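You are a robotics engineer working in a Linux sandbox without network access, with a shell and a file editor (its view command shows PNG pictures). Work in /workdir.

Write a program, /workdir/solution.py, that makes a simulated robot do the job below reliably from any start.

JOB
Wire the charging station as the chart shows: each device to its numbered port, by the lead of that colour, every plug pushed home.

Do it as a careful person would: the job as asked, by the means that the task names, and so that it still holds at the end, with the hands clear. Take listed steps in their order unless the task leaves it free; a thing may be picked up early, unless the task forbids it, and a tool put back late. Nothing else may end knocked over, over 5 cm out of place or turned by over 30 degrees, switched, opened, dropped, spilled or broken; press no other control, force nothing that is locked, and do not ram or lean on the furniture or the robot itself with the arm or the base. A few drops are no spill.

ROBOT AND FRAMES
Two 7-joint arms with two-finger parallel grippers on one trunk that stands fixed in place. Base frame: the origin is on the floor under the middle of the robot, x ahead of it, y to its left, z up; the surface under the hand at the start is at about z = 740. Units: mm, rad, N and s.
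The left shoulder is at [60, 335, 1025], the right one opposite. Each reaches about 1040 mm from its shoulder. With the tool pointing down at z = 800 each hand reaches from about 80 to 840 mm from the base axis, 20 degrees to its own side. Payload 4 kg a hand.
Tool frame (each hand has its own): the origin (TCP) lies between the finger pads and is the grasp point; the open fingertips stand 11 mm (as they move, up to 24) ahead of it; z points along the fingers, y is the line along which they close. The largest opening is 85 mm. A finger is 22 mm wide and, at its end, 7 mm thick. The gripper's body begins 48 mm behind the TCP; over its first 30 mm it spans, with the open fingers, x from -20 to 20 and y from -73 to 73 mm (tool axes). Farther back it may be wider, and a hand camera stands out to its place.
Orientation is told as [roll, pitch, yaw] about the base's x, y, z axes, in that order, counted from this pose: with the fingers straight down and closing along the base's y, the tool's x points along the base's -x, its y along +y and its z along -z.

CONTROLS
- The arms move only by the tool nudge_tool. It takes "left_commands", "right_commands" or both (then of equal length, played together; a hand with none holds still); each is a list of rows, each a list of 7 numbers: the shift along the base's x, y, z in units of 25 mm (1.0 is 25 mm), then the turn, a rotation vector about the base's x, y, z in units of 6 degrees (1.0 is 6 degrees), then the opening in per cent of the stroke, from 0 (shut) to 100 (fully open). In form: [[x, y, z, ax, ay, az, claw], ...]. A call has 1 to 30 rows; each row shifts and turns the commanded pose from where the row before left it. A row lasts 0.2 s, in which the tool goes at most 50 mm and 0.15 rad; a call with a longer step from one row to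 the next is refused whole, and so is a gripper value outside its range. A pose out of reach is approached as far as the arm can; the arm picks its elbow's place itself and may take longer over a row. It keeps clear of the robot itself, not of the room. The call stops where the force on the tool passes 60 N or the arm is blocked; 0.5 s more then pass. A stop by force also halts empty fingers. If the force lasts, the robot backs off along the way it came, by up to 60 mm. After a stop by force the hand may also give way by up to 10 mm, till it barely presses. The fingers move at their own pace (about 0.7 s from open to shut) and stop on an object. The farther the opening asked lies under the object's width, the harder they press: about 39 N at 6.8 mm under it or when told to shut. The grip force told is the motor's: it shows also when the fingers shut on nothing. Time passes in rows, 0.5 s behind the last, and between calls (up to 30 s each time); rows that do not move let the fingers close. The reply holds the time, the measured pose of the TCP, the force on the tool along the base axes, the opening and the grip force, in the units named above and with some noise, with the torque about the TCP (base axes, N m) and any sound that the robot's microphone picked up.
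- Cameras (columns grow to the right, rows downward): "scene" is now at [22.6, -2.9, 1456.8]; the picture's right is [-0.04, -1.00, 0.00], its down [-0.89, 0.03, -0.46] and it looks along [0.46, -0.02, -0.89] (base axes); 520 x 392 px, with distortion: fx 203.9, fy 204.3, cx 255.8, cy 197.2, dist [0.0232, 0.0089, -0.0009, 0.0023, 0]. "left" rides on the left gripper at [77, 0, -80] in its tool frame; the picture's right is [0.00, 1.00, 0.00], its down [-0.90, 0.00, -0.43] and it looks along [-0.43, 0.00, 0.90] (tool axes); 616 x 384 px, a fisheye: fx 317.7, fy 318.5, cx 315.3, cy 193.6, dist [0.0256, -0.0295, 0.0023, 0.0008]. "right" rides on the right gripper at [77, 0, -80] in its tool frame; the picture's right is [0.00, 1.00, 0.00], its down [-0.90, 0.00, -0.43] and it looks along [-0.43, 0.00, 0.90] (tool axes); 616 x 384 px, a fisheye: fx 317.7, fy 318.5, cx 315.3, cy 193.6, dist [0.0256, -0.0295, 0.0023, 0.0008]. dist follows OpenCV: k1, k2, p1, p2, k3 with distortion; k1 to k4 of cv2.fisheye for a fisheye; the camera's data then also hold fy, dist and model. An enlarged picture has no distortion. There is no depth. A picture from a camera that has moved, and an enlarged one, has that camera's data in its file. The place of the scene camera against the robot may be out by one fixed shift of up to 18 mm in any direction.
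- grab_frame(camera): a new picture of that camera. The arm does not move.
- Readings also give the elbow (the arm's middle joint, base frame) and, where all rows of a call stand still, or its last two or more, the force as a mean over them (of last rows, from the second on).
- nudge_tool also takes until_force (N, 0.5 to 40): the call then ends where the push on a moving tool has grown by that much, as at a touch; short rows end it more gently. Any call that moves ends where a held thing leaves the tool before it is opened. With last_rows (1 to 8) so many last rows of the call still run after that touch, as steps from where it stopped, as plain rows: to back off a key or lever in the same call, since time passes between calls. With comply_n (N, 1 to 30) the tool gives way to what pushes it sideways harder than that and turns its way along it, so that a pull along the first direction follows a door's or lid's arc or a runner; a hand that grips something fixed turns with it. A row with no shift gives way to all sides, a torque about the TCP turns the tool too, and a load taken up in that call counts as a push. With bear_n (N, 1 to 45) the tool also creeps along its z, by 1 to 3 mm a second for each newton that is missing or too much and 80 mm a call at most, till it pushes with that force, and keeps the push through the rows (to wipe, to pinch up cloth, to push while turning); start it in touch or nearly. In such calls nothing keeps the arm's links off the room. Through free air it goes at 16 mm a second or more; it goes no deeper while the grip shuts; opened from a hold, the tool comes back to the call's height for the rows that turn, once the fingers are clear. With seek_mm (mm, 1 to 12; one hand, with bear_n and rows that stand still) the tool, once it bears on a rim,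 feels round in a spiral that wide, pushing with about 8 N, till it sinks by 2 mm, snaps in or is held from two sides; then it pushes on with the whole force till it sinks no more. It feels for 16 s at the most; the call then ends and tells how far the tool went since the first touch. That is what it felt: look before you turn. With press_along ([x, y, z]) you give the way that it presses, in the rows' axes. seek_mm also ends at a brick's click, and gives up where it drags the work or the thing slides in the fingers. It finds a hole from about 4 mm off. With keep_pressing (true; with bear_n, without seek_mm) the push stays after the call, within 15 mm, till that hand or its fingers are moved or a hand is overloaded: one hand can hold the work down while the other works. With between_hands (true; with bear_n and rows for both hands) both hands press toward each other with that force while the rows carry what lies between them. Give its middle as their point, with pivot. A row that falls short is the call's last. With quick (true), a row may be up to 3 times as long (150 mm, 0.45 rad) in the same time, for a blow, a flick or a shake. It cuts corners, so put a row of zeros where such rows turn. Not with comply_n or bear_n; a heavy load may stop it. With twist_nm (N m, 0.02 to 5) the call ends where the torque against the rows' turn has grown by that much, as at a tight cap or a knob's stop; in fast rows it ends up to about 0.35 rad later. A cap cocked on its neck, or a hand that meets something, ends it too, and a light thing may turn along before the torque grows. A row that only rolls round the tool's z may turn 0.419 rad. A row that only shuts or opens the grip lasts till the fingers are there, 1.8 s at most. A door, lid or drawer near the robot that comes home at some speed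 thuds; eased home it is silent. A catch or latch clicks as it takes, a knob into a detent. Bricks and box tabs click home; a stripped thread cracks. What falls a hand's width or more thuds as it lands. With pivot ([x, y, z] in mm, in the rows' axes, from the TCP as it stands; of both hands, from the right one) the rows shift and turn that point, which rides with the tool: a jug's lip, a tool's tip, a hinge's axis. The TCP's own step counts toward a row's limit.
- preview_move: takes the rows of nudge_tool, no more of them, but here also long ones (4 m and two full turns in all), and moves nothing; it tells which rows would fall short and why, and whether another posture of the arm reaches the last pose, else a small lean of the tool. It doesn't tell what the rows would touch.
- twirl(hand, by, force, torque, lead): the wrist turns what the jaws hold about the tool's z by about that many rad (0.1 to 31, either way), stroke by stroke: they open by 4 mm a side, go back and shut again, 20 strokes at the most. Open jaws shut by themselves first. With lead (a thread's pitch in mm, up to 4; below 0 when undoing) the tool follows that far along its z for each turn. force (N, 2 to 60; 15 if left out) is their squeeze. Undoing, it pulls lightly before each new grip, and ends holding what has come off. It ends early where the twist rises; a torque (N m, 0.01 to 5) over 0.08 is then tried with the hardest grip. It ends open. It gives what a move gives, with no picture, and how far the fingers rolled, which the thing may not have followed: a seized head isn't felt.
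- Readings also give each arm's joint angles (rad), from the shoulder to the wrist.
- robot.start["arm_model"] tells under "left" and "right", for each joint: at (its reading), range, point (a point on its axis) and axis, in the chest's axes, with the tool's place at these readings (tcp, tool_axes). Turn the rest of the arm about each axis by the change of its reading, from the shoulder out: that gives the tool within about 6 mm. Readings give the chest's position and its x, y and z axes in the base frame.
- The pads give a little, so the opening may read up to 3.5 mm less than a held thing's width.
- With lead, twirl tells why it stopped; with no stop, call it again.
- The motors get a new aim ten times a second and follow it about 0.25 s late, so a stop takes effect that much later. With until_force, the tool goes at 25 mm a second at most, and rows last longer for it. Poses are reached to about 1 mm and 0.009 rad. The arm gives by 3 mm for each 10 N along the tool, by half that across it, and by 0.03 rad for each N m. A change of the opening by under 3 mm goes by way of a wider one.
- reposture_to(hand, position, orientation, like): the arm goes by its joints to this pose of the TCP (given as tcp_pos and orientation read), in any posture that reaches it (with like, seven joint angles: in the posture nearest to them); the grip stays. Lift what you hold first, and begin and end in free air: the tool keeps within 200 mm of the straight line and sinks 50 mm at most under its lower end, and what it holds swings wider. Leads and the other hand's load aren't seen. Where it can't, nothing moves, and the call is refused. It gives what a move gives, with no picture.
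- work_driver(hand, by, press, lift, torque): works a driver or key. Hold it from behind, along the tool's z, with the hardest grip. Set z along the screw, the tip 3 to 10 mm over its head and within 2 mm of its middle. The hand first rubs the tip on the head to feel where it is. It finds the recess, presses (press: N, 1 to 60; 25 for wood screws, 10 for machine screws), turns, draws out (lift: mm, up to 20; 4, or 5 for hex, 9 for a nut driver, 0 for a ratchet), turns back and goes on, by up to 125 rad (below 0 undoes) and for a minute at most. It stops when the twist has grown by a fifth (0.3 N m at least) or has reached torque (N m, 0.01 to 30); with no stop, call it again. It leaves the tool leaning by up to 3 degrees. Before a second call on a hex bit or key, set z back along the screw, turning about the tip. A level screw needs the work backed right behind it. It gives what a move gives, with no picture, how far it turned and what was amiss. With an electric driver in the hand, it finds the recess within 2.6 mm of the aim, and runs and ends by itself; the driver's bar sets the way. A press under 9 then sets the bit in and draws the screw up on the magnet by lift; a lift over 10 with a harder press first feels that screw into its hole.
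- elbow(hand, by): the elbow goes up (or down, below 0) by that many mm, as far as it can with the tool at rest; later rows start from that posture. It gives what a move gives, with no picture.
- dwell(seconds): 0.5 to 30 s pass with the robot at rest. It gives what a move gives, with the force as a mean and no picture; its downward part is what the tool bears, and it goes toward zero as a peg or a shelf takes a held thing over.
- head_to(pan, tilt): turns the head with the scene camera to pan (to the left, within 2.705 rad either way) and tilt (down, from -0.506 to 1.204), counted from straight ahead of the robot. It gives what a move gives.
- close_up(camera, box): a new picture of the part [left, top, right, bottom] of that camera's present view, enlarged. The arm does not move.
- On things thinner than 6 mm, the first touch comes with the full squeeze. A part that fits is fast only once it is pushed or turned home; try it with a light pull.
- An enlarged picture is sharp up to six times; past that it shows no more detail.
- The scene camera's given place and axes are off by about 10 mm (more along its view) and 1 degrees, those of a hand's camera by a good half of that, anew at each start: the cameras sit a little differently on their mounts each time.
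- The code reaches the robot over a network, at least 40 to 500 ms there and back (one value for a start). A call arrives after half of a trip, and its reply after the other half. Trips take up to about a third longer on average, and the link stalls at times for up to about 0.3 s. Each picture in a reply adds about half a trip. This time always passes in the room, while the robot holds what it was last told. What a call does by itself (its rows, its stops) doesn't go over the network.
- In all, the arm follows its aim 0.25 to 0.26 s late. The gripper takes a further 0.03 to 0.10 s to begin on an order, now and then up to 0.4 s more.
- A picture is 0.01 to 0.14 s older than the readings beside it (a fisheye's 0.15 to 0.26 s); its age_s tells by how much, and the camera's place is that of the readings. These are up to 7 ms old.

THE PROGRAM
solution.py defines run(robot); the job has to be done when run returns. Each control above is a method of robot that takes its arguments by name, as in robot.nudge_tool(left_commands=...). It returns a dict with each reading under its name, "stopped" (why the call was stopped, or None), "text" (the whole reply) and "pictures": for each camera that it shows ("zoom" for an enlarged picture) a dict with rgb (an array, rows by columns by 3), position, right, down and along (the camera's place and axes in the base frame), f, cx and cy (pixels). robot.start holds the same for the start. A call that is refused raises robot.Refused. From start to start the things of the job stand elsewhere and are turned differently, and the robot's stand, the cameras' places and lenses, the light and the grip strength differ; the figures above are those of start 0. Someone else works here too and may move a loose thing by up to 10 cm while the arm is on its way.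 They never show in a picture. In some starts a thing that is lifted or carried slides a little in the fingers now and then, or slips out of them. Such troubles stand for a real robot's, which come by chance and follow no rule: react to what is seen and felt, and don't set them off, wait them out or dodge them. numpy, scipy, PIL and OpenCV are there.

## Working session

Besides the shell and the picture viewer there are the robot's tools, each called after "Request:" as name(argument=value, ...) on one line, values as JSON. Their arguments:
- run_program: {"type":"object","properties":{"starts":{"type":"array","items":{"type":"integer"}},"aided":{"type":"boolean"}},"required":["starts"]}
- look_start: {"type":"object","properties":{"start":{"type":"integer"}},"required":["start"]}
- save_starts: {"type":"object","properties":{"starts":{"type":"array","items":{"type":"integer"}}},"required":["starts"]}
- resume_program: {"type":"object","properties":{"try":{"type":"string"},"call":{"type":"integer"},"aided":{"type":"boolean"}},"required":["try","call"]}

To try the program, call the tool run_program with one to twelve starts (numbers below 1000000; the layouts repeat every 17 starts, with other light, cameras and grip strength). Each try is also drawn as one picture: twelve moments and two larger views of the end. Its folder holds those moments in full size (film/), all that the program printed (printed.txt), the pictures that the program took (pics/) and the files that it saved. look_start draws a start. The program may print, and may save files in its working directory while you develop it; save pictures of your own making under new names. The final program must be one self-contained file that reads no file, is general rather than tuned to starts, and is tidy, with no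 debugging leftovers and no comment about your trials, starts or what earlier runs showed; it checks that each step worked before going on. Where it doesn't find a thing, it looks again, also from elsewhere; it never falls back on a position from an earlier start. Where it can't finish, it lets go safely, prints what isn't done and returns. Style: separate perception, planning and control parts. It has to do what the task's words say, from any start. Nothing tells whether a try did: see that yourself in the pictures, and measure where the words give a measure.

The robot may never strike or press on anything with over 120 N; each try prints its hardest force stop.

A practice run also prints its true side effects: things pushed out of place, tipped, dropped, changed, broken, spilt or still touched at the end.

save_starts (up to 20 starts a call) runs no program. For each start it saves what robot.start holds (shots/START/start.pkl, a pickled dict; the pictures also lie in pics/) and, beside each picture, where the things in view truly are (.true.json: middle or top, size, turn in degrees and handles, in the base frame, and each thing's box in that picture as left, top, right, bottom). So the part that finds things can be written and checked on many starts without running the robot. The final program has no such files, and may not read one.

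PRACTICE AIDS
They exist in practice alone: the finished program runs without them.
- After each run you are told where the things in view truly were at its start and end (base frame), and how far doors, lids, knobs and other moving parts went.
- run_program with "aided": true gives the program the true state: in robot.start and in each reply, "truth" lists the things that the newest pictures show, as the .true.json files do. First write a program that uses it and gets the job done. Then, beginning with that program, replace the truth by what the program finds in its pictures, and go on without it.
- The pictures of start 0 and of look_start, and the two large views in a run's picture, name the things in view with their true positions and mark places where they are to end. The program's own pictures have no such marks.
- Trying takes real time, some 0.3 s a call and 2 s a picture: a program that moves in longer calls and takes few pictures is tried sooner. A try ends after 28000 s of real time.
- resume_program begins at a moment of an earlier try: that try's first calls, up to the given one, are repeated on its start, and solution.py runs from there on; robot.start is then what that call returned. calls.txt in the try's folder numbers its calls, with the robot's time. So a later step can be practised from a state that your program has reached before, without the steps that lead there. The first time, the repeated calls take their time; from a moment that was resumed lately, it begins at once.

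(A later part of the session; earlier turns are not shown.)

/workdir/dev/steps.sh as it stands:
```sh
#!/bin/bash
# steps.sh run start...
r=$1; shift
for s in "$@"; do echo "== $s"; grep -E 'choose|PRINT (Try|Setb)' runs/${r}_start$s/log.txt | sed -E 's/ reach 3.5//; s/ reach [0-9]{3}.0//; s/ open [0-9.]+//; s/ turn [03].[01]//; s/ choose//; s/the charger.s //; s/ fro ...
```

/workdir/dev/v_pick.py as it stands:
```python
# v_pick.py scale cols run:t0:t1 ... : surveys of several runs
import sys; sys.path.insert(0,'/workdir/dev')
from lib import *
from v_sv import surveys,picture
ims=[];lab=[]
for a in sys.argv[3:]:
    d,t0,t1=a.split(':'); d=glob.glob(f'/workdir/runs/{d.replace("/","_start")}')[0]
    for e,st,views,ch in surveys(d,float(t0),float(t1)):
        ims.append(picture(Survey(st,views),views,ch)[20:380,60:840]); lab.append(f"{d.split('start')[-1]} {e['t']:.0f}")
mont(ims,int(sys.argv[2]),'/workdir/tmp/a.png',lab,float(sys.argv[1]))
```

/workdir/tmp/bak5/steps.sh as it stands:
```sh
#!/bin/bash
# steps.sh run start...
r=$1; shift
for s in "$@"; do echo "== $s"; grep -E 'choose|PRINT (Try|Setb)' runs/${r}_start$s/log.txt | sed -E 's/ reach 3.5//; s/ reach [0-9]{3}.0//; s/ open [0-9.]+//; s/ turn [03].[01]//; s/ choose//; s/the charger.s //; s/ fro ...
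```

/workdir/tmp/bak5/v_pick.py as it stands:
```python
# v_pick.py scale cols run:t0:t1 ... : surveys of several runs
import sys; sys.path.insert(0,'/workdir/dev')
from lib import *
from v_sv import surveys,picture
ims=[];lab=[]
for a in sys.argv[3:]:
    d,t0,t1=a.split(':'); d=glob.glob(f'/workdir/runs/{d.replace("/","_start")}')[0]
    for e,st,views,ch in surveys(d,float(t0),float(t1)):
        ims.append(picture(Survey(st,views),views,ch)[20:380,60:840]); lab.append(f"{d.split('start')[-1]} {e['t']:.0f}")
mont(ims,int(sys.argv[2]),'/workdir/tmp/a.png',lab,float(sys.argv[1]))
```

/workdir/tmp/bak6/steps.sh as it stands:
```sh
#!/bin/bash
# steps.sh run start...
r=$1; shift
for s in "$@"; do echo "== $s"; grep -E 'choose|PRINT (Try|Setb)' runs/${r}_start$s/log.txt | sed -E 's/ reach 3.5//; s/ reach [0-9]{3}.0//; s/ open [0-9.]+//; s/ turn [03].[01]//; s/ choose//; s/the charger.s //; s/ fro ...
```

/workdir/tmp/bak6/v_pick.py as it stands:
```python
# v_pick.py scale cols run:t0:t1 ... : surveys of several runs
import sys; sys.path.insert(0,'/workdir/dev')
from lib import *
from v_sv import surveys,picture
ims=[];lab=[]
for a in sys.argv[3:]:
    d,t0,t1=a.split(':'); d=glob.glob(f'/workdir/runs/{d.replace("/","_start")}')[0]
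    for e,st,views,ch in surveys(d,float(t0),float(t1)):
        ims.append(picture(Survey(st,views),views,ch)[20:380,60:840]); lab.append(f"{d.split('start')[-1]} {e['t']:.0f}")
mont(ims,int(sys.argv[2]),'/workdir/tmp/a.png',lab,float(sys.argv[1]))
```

Request:
run_program(starts=[7,3,11,2], aided=true)

```text
start 7: the program ran to its end; ended at 1101 s after 735 calls; force stops 0; side effects: none; picture: runs/039_start7/film.png
truly, at the start (base frame, mm): red lead middle [310.0, 57.0, 742.0]; red plug middle [427.0, 86.0, 744.0], turned -89.0 degrees; red plug middle [428.0, 30.0, 744.0], turned -89.0 degrees; blue lead middle [258.0, -240.0, 742.0]; blue plug middle [347.0, -160.0, 744.0], turned -62.0 degrees; blue plug middle [374.0, -209.0, 744.0], turned -62.0 degrees; yellow lead middle [293.0, 259.0, 742.0]; yellow plug middle [411.0, 235.0, 744.0], turned -115.0 degrees; yellow plug middle [388.0, 185.0, 744.0], turned -115.0 degrees; green lead middle [311.0, -58.0, 742.0]; green plug middle [427.0, -86.0, 744.0], turned -117.0 degrees; green plug middle [402.0, -136.0, 744.0], turned -117.0 degrees; pocket router middle [539.0, -245.0, 768.0], turned -90.0 degrees; travel speaker middle [533.0, -145.0, 775.0], turned -90.0 degrees; power bank middle [540.0, 125.0, 768.0], turned -90.0 degrees; loan phone middle [562.0, 225.0, 768.0], turned -90.0 degrees
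truly, at the end (base frame, mm): red lead middle [373.0, 118.0, 754.0]; red plug middle [478.0, 225.0, 768.0], turned -90.0 degrees; red plug middle [478.0, 8.0, 768.0], turned -90.0 degrees; blue lead middle [364.0, 74.0, 755.0]; blue plug middle [478.0, 125.0, 768.0], turned -90.0 degrees; blue plug middle [478.0, 44.0, 768.0], turned -90.0 degrees; yellow lead middle [363.0, -101.0, 755.0]; yellow plug middle [478.0, -64.0, 768.0], turned -90.0 degrees; yellow plug middle [478.0, -145.0, 768.0], turned -90.0 degrees; green lead middle [374.0, -139.0, 755.0]; green plug middle [478.0, -245.0, 768.0], turned 90.0 degrees; green plug middle [478.0, -28.0, 768.0], turned 90.0 degrees; wide rocker middle [332.0, 518.0, 744.0], turned -93.0 degrees; wide rocker middle [332.0, 582.0, 744.0], turned -94.0 degrees; scrap tray middle [285.0, -480.0, 755.0], turned -90.0 degrees; earpiece speaker middle [300.0, -610.0, 749.0], turned -90.0 degrees
All eight plugs are home.

start 3: the program ran to its end; ended at 1594 s after 752 calls; force stops 0; side effects: none; picture: runs/039_start3/film.png
truly, at the start (base frame, mm): red lead middle [360.0, -22.0, 742.0]; red plug middle [477.0, 4.0, 744.0], turned -91.0 degrees; red plug middle [476.0, -52.0, 744.0], turned -91.0 degrees; blue lead middle [323.0, -348.0, 742.0]; blue plug middle [419.0, -276.0, 744.0], turned -67.0 degrees; blue plug middle [441.0, -328.0, 744.0], turned -67.0 degrees; yellow lead middle [375.0, 75.0, 742.0]; yellow plug middle [479.0, 134.0, 744.0], turned -74.0 degrees; yellow plug middle [495.0, 80.0, 744.0], turned -74.0 degrees; green lead middle [353.0, -191.0, 742.0]; green plug middle [445.0, -115.0, 744.0], turned -64.0 degrees; green plug middle [469.0, -165.0, 744.0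], turned -64.0 degrees; power bank middle [590.0, 25.0, 768.0], turned -90.0 degrees; loan phone middle [612.0, 125.0, 768.0], turned -90.0 degrees; pocket router middle [589.0, -345.0, 768.0], turned -90.0 degrees; travel speaker middle [583.0, -245.0, 775.0], turned -90.0 degrees
truly, at the end (base frame, mm): red lead middle [423.0, 15.0, 756.0]; red plug middle [528.0, 125.0, 768.0], turned -90.0 degrees; red plug middle [528.0, -91.0, 768.0], turned -90.0 degrees; blue lead middle [413.0, -10.0, 753.0]; blue plug middle [528.0, 25.0, 768.0], turned -90.0 degrees; blue plug middle [528.0, -56.0, 768.0], turned -90.0 degrees; yellow lead middle [413.0, -196.0, 755.0]; yellow plug middle [528.0, -164.0, 768.0], turned -90.0 degrees; yellow plug middle [528.0, -245.0, 768.0], turned -90.0 degrees; green lead middle [424.0, -239.0, 754.0]; green plug middle [528.0, -345.0, 768.0], turned 90.0 degrees; green plug middle [528.0, -128.0, 768.0], turned 90.0 degrees; switch module middle [296.0, 557.0, 752.0], turned -92.0 degrees; switch module middle [296.0, 504.0, 752.0], turned -86.0 degrees; scrap tray middle [335.0, -580.0, 755.0], turned -90.0 degrees; switch module middle [296.0, 610.0, 752.0], turned -85.0 degrees
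All eight plugs are home.

start 11: the program ran to its end; ended at 1763 s after 924 calls; force stops 0; side effects: none; picture: runs/039_start11/film.png
truly, at the start (base frame, mm): red lead middle [372.0, 58.0, 742.0]; red plug middle [486.0, 95.0, 744.0], turned -86.0 degrees; red plug middle [491.0, 39.0, 744.0], turned -86.0 degrees; blue lead middle [380.0, -169.0, 742.0]; blue plug middle [495.0, -134.0, 744.0], turned -86.0 degrees; blue plug middle [498.0, -190.0, 744.0], turned -86.0 degrees; yellow lead middle [375.0, 290.0, 742.0]; yellow plug middle [487.0, 246.0, 744.0], turned -125.0 degrees; yellow plug middle [455.0, 201.0, 744.0], turned -125.0 degrees; green lead middle [416.0, -54.0, 742.0]; green plug middle [531.0, -24.0, 744.0], turned -89.0 degrees; green plug middle [532.0, -80.0, 744.0], turned -89.0 degrees; travel speaker middle [633.0, -95.0, 775.0], turned -90.0 degrees; pocket router middle [639.0, -195.0, 768.0], turned -90.0 degrees; power bank middle [640.0, 175.0, 768.0], turned -90.0 degrees; scrap tray middle [385.0, -430.0, 755.0], turned -90.0 degrees
truly, at the end (base frame, mm): red lead middle [358.0, 227.0, 760.0]; red plug middle [475.0, 280.0, 746.0], turned 152.0 degrees; red plug middle [391.0, 130.0, 750.0], turned -17.0 degrees; blue lead middle [463.0, 139.0, 753.0]; blue plug middle [578.0, 175.0, 768.0], turned -90.0 degrees; blue plug middle [577.0, 94.0, 768.0], turned -91.0 degrees; yellow lead middle [441.0, -8.0, 753.0]; yellow plug middle [578.0, -14.0, 768.0], turned -90.0 degrees; yellow plug middle [483.0, -121.0, 748.0], turned -150.0 degrees; green lead middle [474.0, -87.0, 753.0]; green plug middle [578.0, 22.0, 768.0], turned -90.0 degrees; green plug middle [578.0, -194.0, 768.0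], turned -90.0 degrees; switch module middle [346.0, 601.0, 752.0], turned -93.0 degrees; earpiece speaker middle [400.0, -560.0, 749.0], turned -90.0 degrees; cover frame middle [380.0, 460.0, 747.0], turned -92.0 degrees; switch module middle [346.0, 654.0, 752.0], turned -86.0 degrees
Not done: the red plug is not home in the charger's port 2; the red plug is not home in device 1 from the left; the yellow plug is not home in device 3 from the left.

start 2: the program ran to its end; ended at 1319 s after 686 calls; force stops 0; side effects: none; picture: runs/039_start2/film.png
truly, at the start (base frame, mm): red lead middle [431.0, 156.0, 742.0]; red plug middle [548.0, 184.0, 744.0], turned -90.0 degrees; red plug middle [547.0, 128.0, 744.0], turned -90.0 degrees; blue lead middle [371.0, -118.0, 742.0]; blue plug middle [489.0, -95.0, 744.0], turned -92.0 degrees; blue plug middle [487.0, -151.0, 744.0], turned -92.0 degrees; yellow lead middle [451.0, 256.0, 742.0]; yellow plug middle [564.0, 295.0, 744.0], turned -84.0 degrees; yellow plug middle [570.0, 240.0, 744.0], turned -84.0 degrees; green lead middle [467.0, -16.0, 742.0]; green plug middle [575.0, 37.0, 744.0], turned -77.0 degrees; green plug middle [587.0, -17.0, 744.0], turned -77.0 degrees; travel speaker middle [683.0, -95.0, 775.0], turned -90.0 degrees; pocket router middle [689.0, -195.0, 768.0], turned -90.0 degrees; power bank middle [690.0, 175.0, 768.0], turned -90.0 degrees; scrap tray middle [435.0, -430.0, 755.0], turned -90.0 degrees
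truly, at the end (base frame, mm): red lead middle [523.0, 165.0, 754.0]; red plug middle [628.0, 276.0, 768.0], turned -90.0 degrees; red plug middle [628.0, 58.0, 768.0], turned -90.0 degrees; blue lead middle [513.0, 131.0, 755.0]; blue plug middle [628.0, 175.0, 768.0], turned -90.0 degrees; blue plug middle [628.0, 94.0, 768.0], turned -90.0 degrees; yellow lead middle [513.0, -52.0, 755.0]; yellow plug middle [628.0, -13.0, 768.0], turned -90.0 degrees; yellow plug middle [628.0, -95.0, 768.0], turned -90.0 degrees; green lead middle [524.0, -88.0, 755.0]; green plug middle [628.0, -195.0, 768.0], turned 90.0 degrees; green plug middle [628.0, 22.0, 768.0], turned 90.0 degrees; switch module middle [396.0, 601.0, 752.0], turned -93.0 degrees; earpiece speaker middle [450.0, -560.0, 749.0], turned -90.0 degrees; switch module middle [396.0, 654.0, 752.0], turned -86.0 degrees; cover frame middle [430.0, 460.0, 747.0], turned -92.0 degrees
All eight plugs are home.
```

```bash
cd /workdir; dev/steps.sh 039 11 | cut -c1-2600; python3 dev/v_pick.py 0.45 4 039/11:100:800
```

```text
== 11
67 INJECT edge red;67 L red [-270 -13] -> ([-287, 140], -0.15) LIFT;118 INJECT edge green;118 R green [-224 -124] -> ([-296, -84], 0.0) LIFT;168 L red [-94 79] -> port 2 CROWDED;180 !the fingers met something above the table.;188 L red [-85 91] -> device 1 CROWDED;199 !the fingers met something above the table.;207 L red [-94 78] -> port 2 CROWDED;218 !the fingers met something above the table.;226 L red [-85 91] -> device 1 CROWDED;237 !the fingers met something above the table.;246 R green [-234 -116] -> device 4;253 !the green plug is not where it was seen.;259 R green [-233 -117] -> device 4;266 !the green plug is not where it was seen.;272 R green [-219 -117] reach -9.0 -> ([-169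, -282], -0.4);279 !the green plug is not where it was seen.;287 R green [-212 -118] reach -9.0 -> ([-169, -282], -0.4);294 !the green plug is not where it was seen.;301 L yellow [-285 300] -> ([-296, -28], 0.0) LIFT;356 INJECT edge yellow;356 L yellow [-269 7] -> ([-296, -4], -0.15) LIFT;407 L yellow [-230 29] reach 40.0 -> ([-230, 29], 2.94) CROWDED TIP;443 L yellow [-241 -13] reach 40.0 -> ([-241, -13], -3.06) CROWDED TIP;479 !reposture_to was refused: it found no way there; nothing moved.;479 L yellow [-284 58] reach 40.0 -> ([-284, 58], 2.76) CROWDED TIP;485 !the yellow cable is not where it was seen.;501 L blue [-298 -210] -> ([-296, 203], -0.15) LIFT;556 L blue [-111 125] -> port 1;603 L blue [-82 217] -> device 2;648 L red [-295 96] -> ([-296, 163], -0.15) LIFT;699 R green [-222 -117] reach -9.0 -> ([-177, -170], -0.4);704 !the green plug is not where it was seen.;711 L red [-91 186] -> device 1;726 !the fingers did not close on the red lead alone.;733 R green [-264 -115] reach 35.0 -> ([-218, -153], -0.4);770 R green [-203 -163] reach 36.0 -> ([-133, -161], -3.11) CROWDED;803 R green [ -54 -157] reach 35.0 -> ([-98, -109], 0.4) CROWDED;839 R green [-246 -111] -> ([-296, -124], 0.0) LIFT;891 R green [-300 -131] -> ([-296, -140], 0.0) LIFT;942 R green [-111 -184] -> device 4;986 L green [-92 -94] -> port 3;1032 R yellow [-181 23] -> device 3;1038 !the yellow plug is not where it was seen.;1044 R yellow [-182 23] -> device 3;1050 !the yellow plug is not where it was seen.;1057 L yellow [-170 20] reach -9.0 -> ([-161, -43], -0.4);1062 !the yellow plug is not where it was seen.;1069 L yellow [-169 19] reach -9.0 -> ([-161, -43], -0.4);1074 !the yellow plug is not where it was seen.;1080 L red [-91 184] -> device 1;1119 L yellow [-212 32] reach 35.0 -> ([-202, -26], -0.4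);1157 R yellow [-183 -31] reach 59.0 -> ([-168, -88], -0.4);1195 R yellow [-296 -27] -> ([-287, -91], 
```

View /workdir/tmp/a.png

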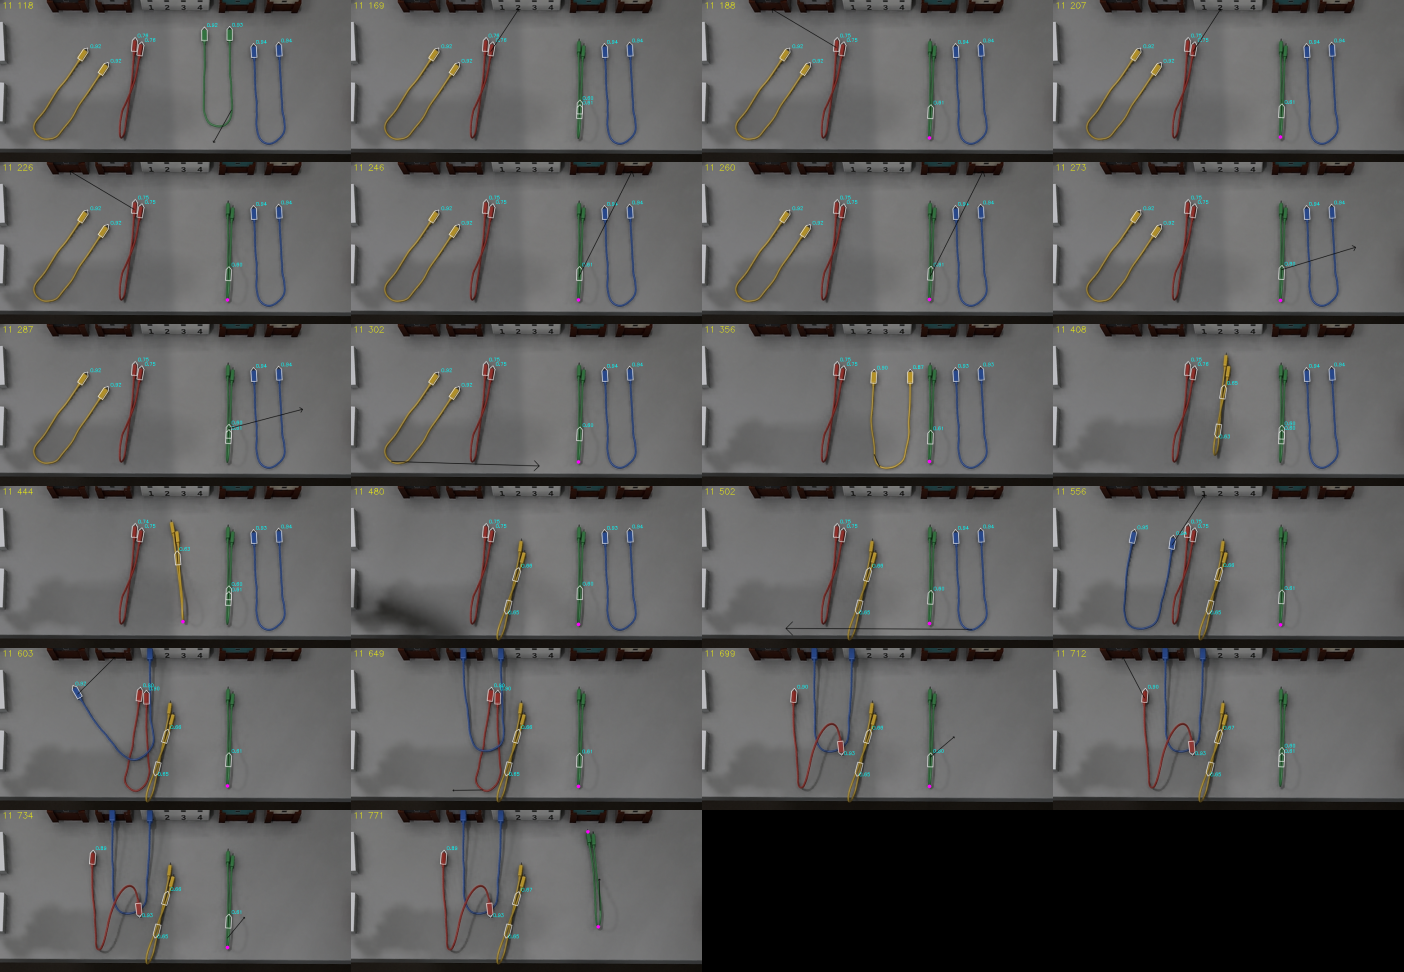

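```bash
cd /workdir && cat dev/build.sh && dev/build.sh && wc -l solution.py && awk 'length>120' solution.py && python3 -m pyflakes solution.py 2>&1 | head; ls tmp | head -50
```

```text
#!/bin/bash
# build.sh [extra files]: concatenates the parts (and extras) into solution.py
cd /workdir
python3 - "$@" <<'P'
import sys,glob
parts=[open(f).read().strip('\n') for f in sorted(glob.glob('dev/p[0-9]*_*.py'))+sys.argv[1:]]
open('solution.py','w').write('\n\n\n'.join(parts)+'\n')
P
python3 -m py_compile solution.py && wc -l solution.py
1967 solution.py
1967 solution.py
python3.13: No module named pyflakes
a.png
b.png
bak1
bak2
bak3
bak4
bak5
bak6
e.py
e1.py
e2.py
e3.py
e4.py
ed.py
final_candidate.py
mounts.pkl
ok
resume.txt
sight.pkl
smounts.pkl
t.py
t1.py
t2.py
t3.py
t4.py
t5.py
t6.py
v.py
x_both.py
x_lift.py
x_rel.py
```

```bash
cd /workdir && sed -n 1,520p solution.py
```

```text
"""Wires the charging station as its chart shows.

Perception turns pictures into the chart's wiring and into ports, plugs and
cables; planning picks the next move so that the leads do not tangle; control
carries the moves out and checks each one by sight, sound and feel.
Units: mm, rad, N.
"""
from dataclasses import dataclass, field, replace
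from itertools import combinations

import cv2
import numpy as np
from scipy import ndimage
from scipy.optimize import least_squares, linear_sum_assignment, minimize
from scipy.spatial import cKDTree
from scipy.spatial.transform import Rotation

# ----------------------------------------------------------------------------
# The robot and the shapes of the things
# ----------------------------------------------------------------------------

HANDS = ("left", "right")
SIDE = {"left": 1.0, "right": -1.0}
SHOULDER = {"left": np.array([60.0, 335.0]), "right": np.array([60.0, -335.0])}
TOOL_DOWN = np.diag([-1.0, 1.0, -1.0])
CAMERA_IN_TOOL = np.array([77.0, 0.0, -80.0])
CAMERA_AXES_IN_TOOL = np.array([[0.0, -0.9026, -0.4305], [1.0, 0.0, 0.0], [0.0, -0.4305, 0.9026]])
FINGER_REACH = 23.9
FINGER_WIDTH = 22.0
FINGER_THICKNESS = 7.0
STROKE = 85.0
WRIST_MIDDLE = np.radians(90)
# How far from its shoulder a hand that points down can be: near the table, and at the shoulder's height.
LOW_REACH, HIGH_REACH = (242.0, 725.0), 662.0
PARK_POSITION, PARK_YAW = np.array([320.0, 540.0, 990.0]), 0.6
PARK_JOINTS = [-1.7, 0.6, -1.6, 1.9, 0.6, 1.3, 2.5]
UP = np.array([0.0, 0.0, 1.0])

TABLE_Z = 740.0
COLOURS = ("red", "yellow", "green", "blue")
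BODY_LENGTH, BODY_WIDTH, BODY_HEIGHT = 24.0, 12.0, 8.0
BODY_ROUNDING = 0.65
NOSE_LENGTH = 7.0
CABLE_WIDTH = 4.0
LEAD_LENGTH = 400.0
PORT_SIZE = (9.0, 3.4)
PORT_RISE = 28.0
CHARGER_PORTS = 4
CHARGER_PITCH = 36.0
CHARGER_SIZE = (75.0, 150.0, 50.0)
CHART_BEHIND = 175.0
STATION_HALF_WIDTH = 290.0
STATION_YAWS = np.linspace(-0.45, 0.45, 7)

# From the ports' faces: the part of the table that is watched, where plugs are laid and where fingers may come down.
WORK_DEPTH, WORK_HALF_WIDTH = (-400.0, -8.0), 430.0
PLUG_DEPTH = (-258.0, -66.0)
HAND_DEPTH = (-298.0, -60.0)


def heading(yaw):
    return np.array([np.cos(yaw), np.sin(yaw), 0.0])


def across(yaw):
    return np.array([-np.sin(yaw), np.cos(yaw), 0.0])


def wrap(angle):
    return (angle + np.pi) % (2 * np.pi) - np.pi


def unit(vector):
    return vector / max(np.linalg.norm(vector), 1e-9)


def tool_axes(roll, pitch, yaw):
    return Rotation.from_euler("xyz", [roll, pitch, yaw]).as_matrix() @ TOOL_DOWN


# ----------------------------------------------------------------------------
# Perception: cameras and flat maps
# ----------------------------------------------------------------------------

class View:
    """A picture and its camera.  `mount` corrects the camera's given pose: a
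    rotation vector and a shift, both in the camera's own axes."""

    def __init__(self, picture, mount=np.zeros(6)):
        self.picture = picture
        self.rgb = picture.get("rgb")
        given = np.column_stack([picture["right"], picture["down"], picture["along"]])
        self.axes = given @ Rotation.from_rotvec(mount[:3]).as_matrix()
        self.origin = np.asarray(picture["position"], float) + given @ mount[3:]
        self.focal = np.array([picture["f"], picture.get("fy", picture["f"])])
        self.centre = np.array([picture["cx"], picture["cy"]])

    def remounted(self, mount):
        return View(self.picture, mount)

    def project(self, points):
        local = (np.asarray(points, float) - self.origin) @ self.axes
        flat = local[..., :2] / np.maximum(local[..., 2:], 1e-3)
        radius = np.maximum(np.linalg.norm(flat, axis=-1, keepdims=True), 1e-9)
        k = self.picture.get("dist")
        if self.picture.get("model") == "fisheye":
            angle = np.arctan(radius)
            flat = flat / radius * angle * np.polyval([k[3], k[2], k[1], k[0], 1], angle ** 2)
        elif k is not None:
            flat = flat * (1 + k[0] * radius ** 2 + k[1] * radius ** 4)
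        return flat * self.focal + self.centre

    def hit(self, pixels, point, normal):
        """Where the rays through pixels of an enlarged picture meet a plane."""
        flat = (np.asarray(pixels, float) - self.centre) / self.focal
        rays = np.concatenate([flat, np.ones_like(flat[..., :1])], axis=-1) @ self.axes.T
        depth = (np.asarray(point) - self.origin) @ normal / (rays @ normal)
        return self.origin + rays * np.asarray(depth)[..., None]

    def sample(self, points):
        """The colours at a 2-d array of points, and which of them are in the picture."""
        pixels = self.project(points).astype(np.float32)
        height, width = self.rgb.shape[:2]
        inside = np.all((pixels >= 0) & (pixels <= [width - 1, height - 1]), axis=-1)
        colours = cv2.remap(self.rgb.astype(np.float32), pixels[..., 0], pixels[..., 1],
                            cv2.INTER_LINEAR, borderMode=cv2.BORDER_REPLICATE)
        return colours, inside


class Grid:
    """A rectangular raster in a plane: rows run along `down`, columns along `right`."""

    def __init__(self, middle, down, right, size, per_mm):
        self.middle, self.down, self.right = np.asarray(middle, float), down, right
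        self.per_mm = per_mm
        self.shape = tuple(2 * int(round(s * per_mm / 2)) + 1 for s in size)
        self.half = (np.array(self.shape) - 1) / 2

    def point(self, row, column):
        row = (np.asarray(row)[..., None] - self.half[0]) / self.per_mm
        column = (np.asarray(column)[..., None] - self.half[1]) / self.per_mm
        return self.middle + row * self.down + column * self.right

    def points(self):
        return self.point(*np.indices(self.shape))

    def cell(self, points):
        offset = (np.asarray(points) - self.middle) * self.per_mm
        return offset @ self.down + self.half[0], offset @ self.right + self.half[1]

    def read(self, image, points, outside=0.0):
        return ndimage.map_coordinates(image, self.cell(points), output=float, order=1, cval=outside)


def plan_grid(middle, yaw, size, per_mm):
    """A level grid seen from above, its top edge towards `yaw`."""
    return Grid(middle, -heading(yaw), -across(yaw), size, per_mm)


def log_brightness(rgb):
    return np.log(rgb.mean(axis=-1) + 8.0).astype(np.float32)


def peaks(score, apart, floor, most):
    """The best local maxima as (row, column, score), to a fraction of a cell."""
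    rows, columns = np.nonzero((score == ndimage.maximum_filter(score, apart)) & (score > floor))
    found = []
    for row, column in sorted(zip(rows, columns), key=lambda cell: -score[cell]):
        if 0 < row < score.shape[0] - 1 and 0 < column < score.shape[1] - 1 and len(found) < most:
            found.append((row + vertex(*score[row - 1:row + 2, column]),
                          column + vertex(*score[row, column - 1:column + 2]), score[row, column]))
    return found


def vertex(before, at, after):
    return float(np.clip(0.5 * (before - after) / min(before - 2 * at + after, -1e-9), -0.5, 0.5))


# ----------------------------------------------------------------------------
# Perception: ports and the hand cameras' mounts
# ----------------------------------------------------------------------------

FACE_PER_MM = 5.0


def find_slots(view, middle, yaw, size, most):
    """Dark slots in a brighter frame on the upright face through `middle`, best
    first, as (point on the face, contrast)."""
    grid = Grid(middle, -UP, -across(yaw), size, FACE_PER_MM)
    colours, inside = view.sample(grid.points())
    light = log_brightness(colours)
    width, height = (s * FACE_PER_MM for s in PORT_SIZE)

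    def mean(columns, rows):
        return cv2.blur(light, (int(columns) | 1, int(rows) | 1))

    def either_side(image, step, axis):
        return np.roll(image, int(step), axis), np.roll(image, -int(step), axis)

    third = mean(width / 4, height / 2)
    slot = np.max([third, *either_side(third, width / 4, 1)], axis=0)
    above = ndimage.maximum_filter(mean(width * 0.7, 3), (5, 1))
    beside = ndimage.maximum_filter(mean(3, height / 2), (1, 7))
    frame = np.min([*either_side(above, height / 2 + 3, 0), *either_side(beside, width / 2 + 3, 1)], axis=0)
    usable = ndimage.minimum_filter(inside, (int(height) + 14, int(width) + 14), mode="constant")
    score = cv2.GaussianBlur(frame - slot, (0, 0), 1.5) * usable
    slope_down, slope_right = np.gradient(cv2.GaussianBlur(colours.mean(axis=-1), (0, 0), 1.0))

    found = []
    for row, column, contrast in peaks(score, (int(height * 2), int(width * 1.5)), 0.12, most):
        for _ in range(2):
            r, c, dr, dc = int(round(row)), int(round(column)), int(height / 4), int(width / 3)
            row = between_edges(slope_down[:, max(c - dc, 0):c + dc + 1].mean(axis=1), row, height, 5)
            column = between_edges(slope_right[max(r - dr, 0):r + dr + 1].mean(axis=0), column, width, 7)
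        found.append((grid.point(row, column), float(contrast)))
    return found


def between_edges(slope, middle, width, slack):
    """The middle of a dark band, from the steepest fall and rise near its borders."""
    edges = []
    for sign in (-1, 1):
        first = int(np.clip(round(middle + sign * width / 2) - slack, 1, len(slope) - 2 * slack - 2))
        best = first + int(np.argmax(sign * slope[first:first + 2 * slack + 1]))
        edges.append(best + vertex(*(sign * slope[best - 1:best + 2])))
    return float(np.mean(edges))


def find_charger_ports(view, middle, yaw, slack):
    """Pixels of the charger's evenly spaced ports, from left to right, or None.
    They are sought within `slack` of `middle`, in depth and sideways."""
    size = (44, CHARGER_PITCH * CHARGER_PORTS + 2 * slack)
    best, best_score = None, 0.0
    for depth in np.arange(-slack, slack + 1, 15):
        slots = find_slots(view, middle + depth * heading(yaw), yaw, size, 10)
        for group in combinations(sorted(slots, key=lambda slot: -slot[0] @ across(yaw)), CHARGER_PORTS):
            points = np.array([point for point, _ in group])
            steps = np.diff(points, axis=0)
            step = steps.mean(axis=0)
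            even = np.abs(steps - step).max() < 1.5
            level = abs(step[2]) < 4.0 and abs(np.linalg.norm(step) / CHARGER_PITCH - 1) < 0.12
            score = sum(contrast for _, contrast in group)
            if even and level and score > best_score:
                best, best_score = points, score
    return None if best is None else view.project(best)


def port_row(middle, yaw, pitch):
    places = (CHARGER_PORTS - 1) / 2 - np.arange(CHARGER_PORTS)
    return middle + pitch * places[:, None] * across(yaw)


def fit_charger(sightings, middle, yaw):
    """Fits the row of ports and the camera's mount to (view, pixels) pairs.
    Returns the row's middle, its yaw, the mount and the worst miss in mm."""
    def misses(x):
        ports = port_row(x[:3], x[3], x[4])
        errors = []
        for view, pixels in sightings:
            view = view.remounted(x[5:])
            mm_per_pixel = np.linalg.norm(x[:3] - view.origin) / view.focal[0]
            errors.append((view.project(ports) - pixels).ravel() * mm_per_pixel)
        return np.concatenate(errors)

    def cost(x):
        priors = [(x[2] - TABLE_Z - PORT_RISE) / 0.1, (x[3] - yaw) / 0.2, (x[4] - CHARGER_PITCH) / 0.1]
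        return np.concatenate([misses(x) / 0.1, priors, x[5:8] / 0.02, x[8:] / 8.0])

    start = np.concatenate([middle, [yaw, CHARGER_PITCH], np.zeros(6)])
    x = least_squares(cost, start, x_scale=[1, 1, 1, 0.01, 0.1, 0.01, 0.01, 0.01, 1, 1, 1]).x
    return x[:3], x[3], x[5:], float(np.abs(misses(x)).max())


def triangulate(views, points):
    """The point nearest to the rays from each view through its point, and the worst miss."""
    rejections = [np.eye(3) - np.outer(ray, ray) for ray in (unit(p - v.origin) for v, p in zip(views, points))]
    point = np.linalg.solve(sum(rejections), sum(m @ v.origin for m, v in zip(rejections, views)))
    return point, max(np.linalg.norm(m @ (point - v.origin)) for m, v in zip(rejections, views))


def fit_mount(view, pixels, points):
    """The small correction of a camera's pose with which known points fall on their pixels."""
    def cost(mount):
        misses = (view.remounted(mount).project(points) - pixels).ravel() / 0.3
        return np.concatenate([misses, mount[:3] / 0.015, mount[3:] / 10.0])

    return least_squares(cost, np.zeros(6), x_scale=[0.01, 0.01, 0.01, 1, 1, 1]).x


def face_colour(view, port, yaw):
    """The colour of a device's face beside its port, against the table's grey."""
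    points = port + np.array([[left * across(yaw) + up * UP for left in (-13, -10, 10, 13)] for up in (-2, 0, 2)])
    return np.median(view.sample(points)[0].reshape(-1, 3), axis=0) / table_grey(view.rgb)


# ----------------------------------------------------------------------------
# Perception: plugs and cables on the table
# ----------------------------------------------------------------------------

TINTS = {"red": (0.68, -0.32, -0.36), "yellow": (0.40, 0.15, -0.55),
         "green": (-0.24, 0.36, -0.12), "blue": (-0.39, -0.12, 0.51)}
TRACE_STEP = 4.0
WHOLE_LINE = (LEAD_LENGTH + 2 * BODY_LENGTH) / TRACE_STEP


def tint_maps(balanced, shade):
    """For each lead's colour, how fully (0 to 1) each pixel has it.  The table's
    grey is 1 in `balanced`; shadow is made up for down to the level `shade`."""
    level = balanced.mean(axis=-1, keepdims=True)
    chroma = (balanced - level) / np.maximum(level, shade)
    tints = np.array([TINTS[colour] for colour in COLOURS])
    lengths = np.linalg.norm(tints, axis=1)
    along = chroma @ (tints / lengths[:, None]).T
    alike = along.max(axis=-1) > 0.85 * np.linalg.norm(chroma, axis=-1)
    nearest = along.argmax(axis=-1)
    return {colour: np.clip(along[..., k] / (0.9 * lengths[k]), 0, 1) * (alike & (nearest == k))
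            for k, colour in enumerate(COLOURS)}


def disc(diameter):
    size = int(round(diameter)) | 1
    return cv2.getStructuringElement(cv2.MORPH_ELLIPSE, (size, size))


def patch(along, aside, step=1.0):
    """Points that fill a rectangle, given by its two ranges, in a thing's own axes."""
    ranges = [np.linspace(a, b, max(int(round((b - a) / step)), 1) + 1) for a, b in (along, aside)]
    return np.stack(np.meshgrid(*ranges), axis=-1).reshape(-1, 2)


def place(points, centre, yaw):
    return centre + points[:, :1] * heading(yaw) + points[:, 1:] * across(yaw)


def in_frame(points, centre, yaw):
    return (points - centre) @ np.column_stack([heading(yaw), across(yaw)])


@dataclass
class Plug:
    colour: str
    centre: np.ndarray
    yaw: float
    score: float

    @property
    def tail(self):
        return self.centre - (BODY_LENGTH / 2 + 3) * heading(self.yaw)


class TableMap:
    """The table from above: where each colour lies, and what else stands on it."""

    BODY = patch((-11, 11), (-5, 5))
    RIM = np.vstack([patch((-11, 11), (7, 9)), patch((-11, 11), (-9, -7)), patch((13, 17), (-6, 6)),
                     patch((-16, -13), (4, 7)), patch((-16, -13), (-7, -4))])
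    TAIL = patch((-20, -13), (-1, 1))

    def __init__(self, grid, views, shade=0.7):
        self.grid, self.eye = grid, views[0].origin
        points = grid.points()
        total, weight = np.zeros(points.shape), np.zeros(grid.shape)
        for view in views:
            colours, inside = view.sample(points)
            if not inside.any():
                continue
            share = cv2.distanceTransform(np.pad(inside, 1).astype(np.uint8), cv2.DIST_L2, 3)[1:-1, 1:-1] ** 4
            total += colours / table_grey(colours[inside]) * share[..., None]
            weight += share
        self.seen = weight > 0
        self.colours = np.where(self.seen[..., None], total / np.maximum(weight, 1e-9)[..., None], 1.0)
        self.tints = tint_maps(self.colours, shade)
        for colour, tint in self.tints.items():
            bulky = cv2.morphologyEx((tint > 0.4).astype(np.uint8), cv2.MORPH_OPEN, disc(30 * grid.per_mm))
            self.tints[colour] = tint * (cv2.dilate(bulky, disc(40 * grid.per_mm)) == 0)

    def points_of(self, colour, least=0.4):
        return self.grid.point(*np.nonzero(self.tints[colour] > least))

    def clutter(self):
        """Points that are neither bare table nor part of a lead."""
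        smooth = cv2.GaussianBlur(self.colours, (0, 0), 2.0 * self.grid.per_mm)
        level = smooth.mean(axis=-1)
        odd = (level < 0.55) | (level > 1.35) | (np.ptp(smooth, axis=-1) > 0.22) | ~self.seen
        leads = cv2.dilate((sum(self.tints.values()) > 0.4).astype(np.uint8), disc(16 * self.grid.per_mm))
        return self.grid.point(*np.nonzero(odd & (leads == 0)))[::3]

    def slant(self, point):
        """How far a plug's outline is drawn out to either side by being seen aslant."""
        sight = point - self.eye
        return 0.4 * BODY_HEIGHT * (sight / sight[2] - UP)

    def plugs(self, colour):
        """The plugs of a colour, best first.  Other leads may lie across them."""
        own = self.tints[colour]
        others = sum(self.tints.values()) - own
        filled = cv2.GaussianBlur(own, (0, 0), 4.0 * self.grid.per_mm)

        def fit(pose):
            centre = np.array([pose[0], pose[1], self.grid.middle[2]])
            body, rim, tail = (place(part, centre, pose[2]) for part in (self.BODY, self.RIM, self.TAIL))
            read, slant = self.grid.read, self.slant(centre)
            return (read(own, body).mean() + 0.4 * read(others, body).mean() + 0.15 * (read(own, tail).mean() - 1)
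                    - np.minimum(read(own, rim + slant), read(own, rim - slant)).mean())

        found = []
        for row, column, _ in peaks(filled, int(13 * self.grid.per_mm), 0.5, 8):
            seed = self.grid.point(row, column)
            poses = [(*(seed + shift * heading(yaw))[:2], yaw)
                     for yaw in np.arange(0, 2 * np.pi, np.pi / 12) for shift in (-5, 0, 5)]
            poses.sort(key=fit, reverse=True)
            turned = next(pose for pose in poses if np.cos(pose[2] - poses[0][2]) < 0)
            pose = max((climb(fit, start, (1.5, 1.5, 0.1)) for start in (poses[0], turned)), key=fit)
            found.append(Plug(colour, np.array([pose[0], pose[1], TABLE_Z + BODY_HEIGHT / 2]),
                              wrap(pose[2]), fit(pose)))
        kept = []
        for plug in sorted(found, key=lambda plug: -plug.score):
            if plug.score > 0.6 and all(np.linalg.norm(plug.centre - other.centre) > 10 for other in kept):
                kept.append(plug)
        return kept

    def trace(self, colour, start, yaw):
        """A cable's middle line from a point on, in steps of TRACE_STEP.  It
        keeps its course where it crosses itself or runs under another lead."""
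        own = cv2.GaussianBlur(self.tints[colour], (0, 0), 1.2 * self.grid.per_mm)
        worth = own + 0.3 * (sum(self.tints.values()) - self.tints[colour])
        turns, bends = (values.reshape(-1, 1) for values in np.meshgrid(np.linspace(-0.5, 0.5, 17),
                                                                        np.linspace(-0.3, 0.3, 13)))
        weights = 0.85 ** np.arange(7)
        line = [np.array([start[0], start[1], TABLE_Z + CABLE_WIDTH / 2])]
        while len(line) < WHOLE_LINE:
            courses = yaw + turns + bends * np.arange(len(weights))
            steps = np.stack([np.cos(courses), np.sin(courses), 0 * courses], axis=-1)
            arcs = line[-1] + TRACE_STEP * np.cumsum(steps, axis=1)
            scores = self.grid.read(worth, arcs) @ weights / weights.sum() - (0.5 * turns ** 2 + bends ** 2).ravel()
            best = int(np.argmax(scores))
            if self.grid.read(own, arcs[best]).max() < 0.25:
                break
            line.append(arcs[best, 0])
            yaw = courses[best, 0]
        return np.array(line)

    def coverings(self, colour, line):
        """Where other leads lie on top of a cable, as (index on its line, colour)."""
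        places = np.arange(0, len(line) - 0.9, 0.25)
        points = np.column_stack([np.interp(places, np.arange(len(line)), axis) for axis in line.T])
        shown = {other: self.grid.read(tint, points) for other, tint in self.tints.items()}
        return {(int(round(index)), other) for other in COLOURS
                for index in places[(shown[colour] < 0.2) & (shown[other] > 0.68)]}


def table_grey(colours):
    """The colour of the table: the commonest of the brighter greys."""
    colours = colours.reshape(-1, 3)[::7]
    level = colours.mean(axis=1)
    return np.median(colours[level > 0.7 * np.percentile(level, 70)], axis=0)


def climb(score, start, steps):
    simplex = np.vstack([start, np.array(start) + np.diag(steps)])
    return minimize(lambda x: -score(x), start, method="Nelder-Mead",
                    options={"initial_simplex": simplex, "xatol": 0.01, "fatol": 1e-4}).x


# ----------------------------------------------------------------------------
# Perception: the charger from afar, and the chart
# ----------------------------------------------------------------------------

def charger_candidates(view):
    """Where a white box of the charger's size stands, best first, as (middle of its ports, yaw)."""
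    depth, width, height = CHARGER_SIZE
    found = []
    for yaw in STATION_YAWS:
        grid = plan_grid((600.0, 0.0, TABLE_Z + height), yaw, (560, 1000), 0.4)
        colours, inside = view.sample(grid.points())
        light = ndimage.grey_closing(np.log(colours.min(axis=-1) + 8.0), 5).astype(np.float32)

        def block(rows, columns, down=0.0, right=0.0):
            size = (int(columns * grid.per_mm) | 1, int(rows * grid.per_mm) | 1)
            return np.roll(cv2.blur(light, size), (-int(down * grid.per_mm), -int(right * grid.per_mm)), (0, 1))

        top = np.min([block(depth - 15, width / 4, 0, side * width / 3) for side in (-1, 0, 1)], axis=0)
        around = np.max([block(depth - 15, 12, 0, width / 2 + 14), block(depth - 15, 12, 0, -width / 2 - 14),
                         block(12, width - 20, -depth / 2 - 12), block(12, width - 20, depth / 2 + 60)], axis=0)
        for row, column, score in peaks((top - around) * inside, 25, 0.03, 3):
            middle = grid.point(row, column) - depth / 2 * heading(yaw)
            found.append((score, np.array([middle[0], middle[1], TABLE_Z + PORT_RISE]), yaw))
    kept = []
    for _, middle, yaw in sorted(found, key=lambda candidate: -candidate[0]):
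        if all(np.linalg.norm(middle - other) > 50 for other, _ in kept):
            kept.append((middle, yaw))
    return kept


def row_pose(view, pixels):
    """The middle and the yaw of the charger's ports, from one picture."""
    points = view.hit(pixels, (0, 0, TABLE_Z + PORT_RISE), UP)
    leftward = points[0] - points[-1]
    return points.mean(axis=0), float(np.arctan2(-leftward[0], leftward[1]))


@dataclass
class Wire:
    """One line of the chart: the port's number, the device's place from the left and its colour."""
    colour: str
    number: int
    place: int
    shade: np.ndarray


def chart_grid(middle, yaw):
    return Grid(middle + CHART_BEHIND * heading(yaw) + 110 * UP, -UP, -across(yaw), (340, 760), 1.0)


def read_chart(view, middle, yaw):
    """The chart's four U-shaped lines as Wires, or None."""
    colours, inside = view.sample(chart_grid(middle, yaw).points())
    level = colours.mean(axis=-1) * inside
    balanced = colours / np.median(colours[level >= np.percentile(level, 85)], axis=0)
    ends = []
```

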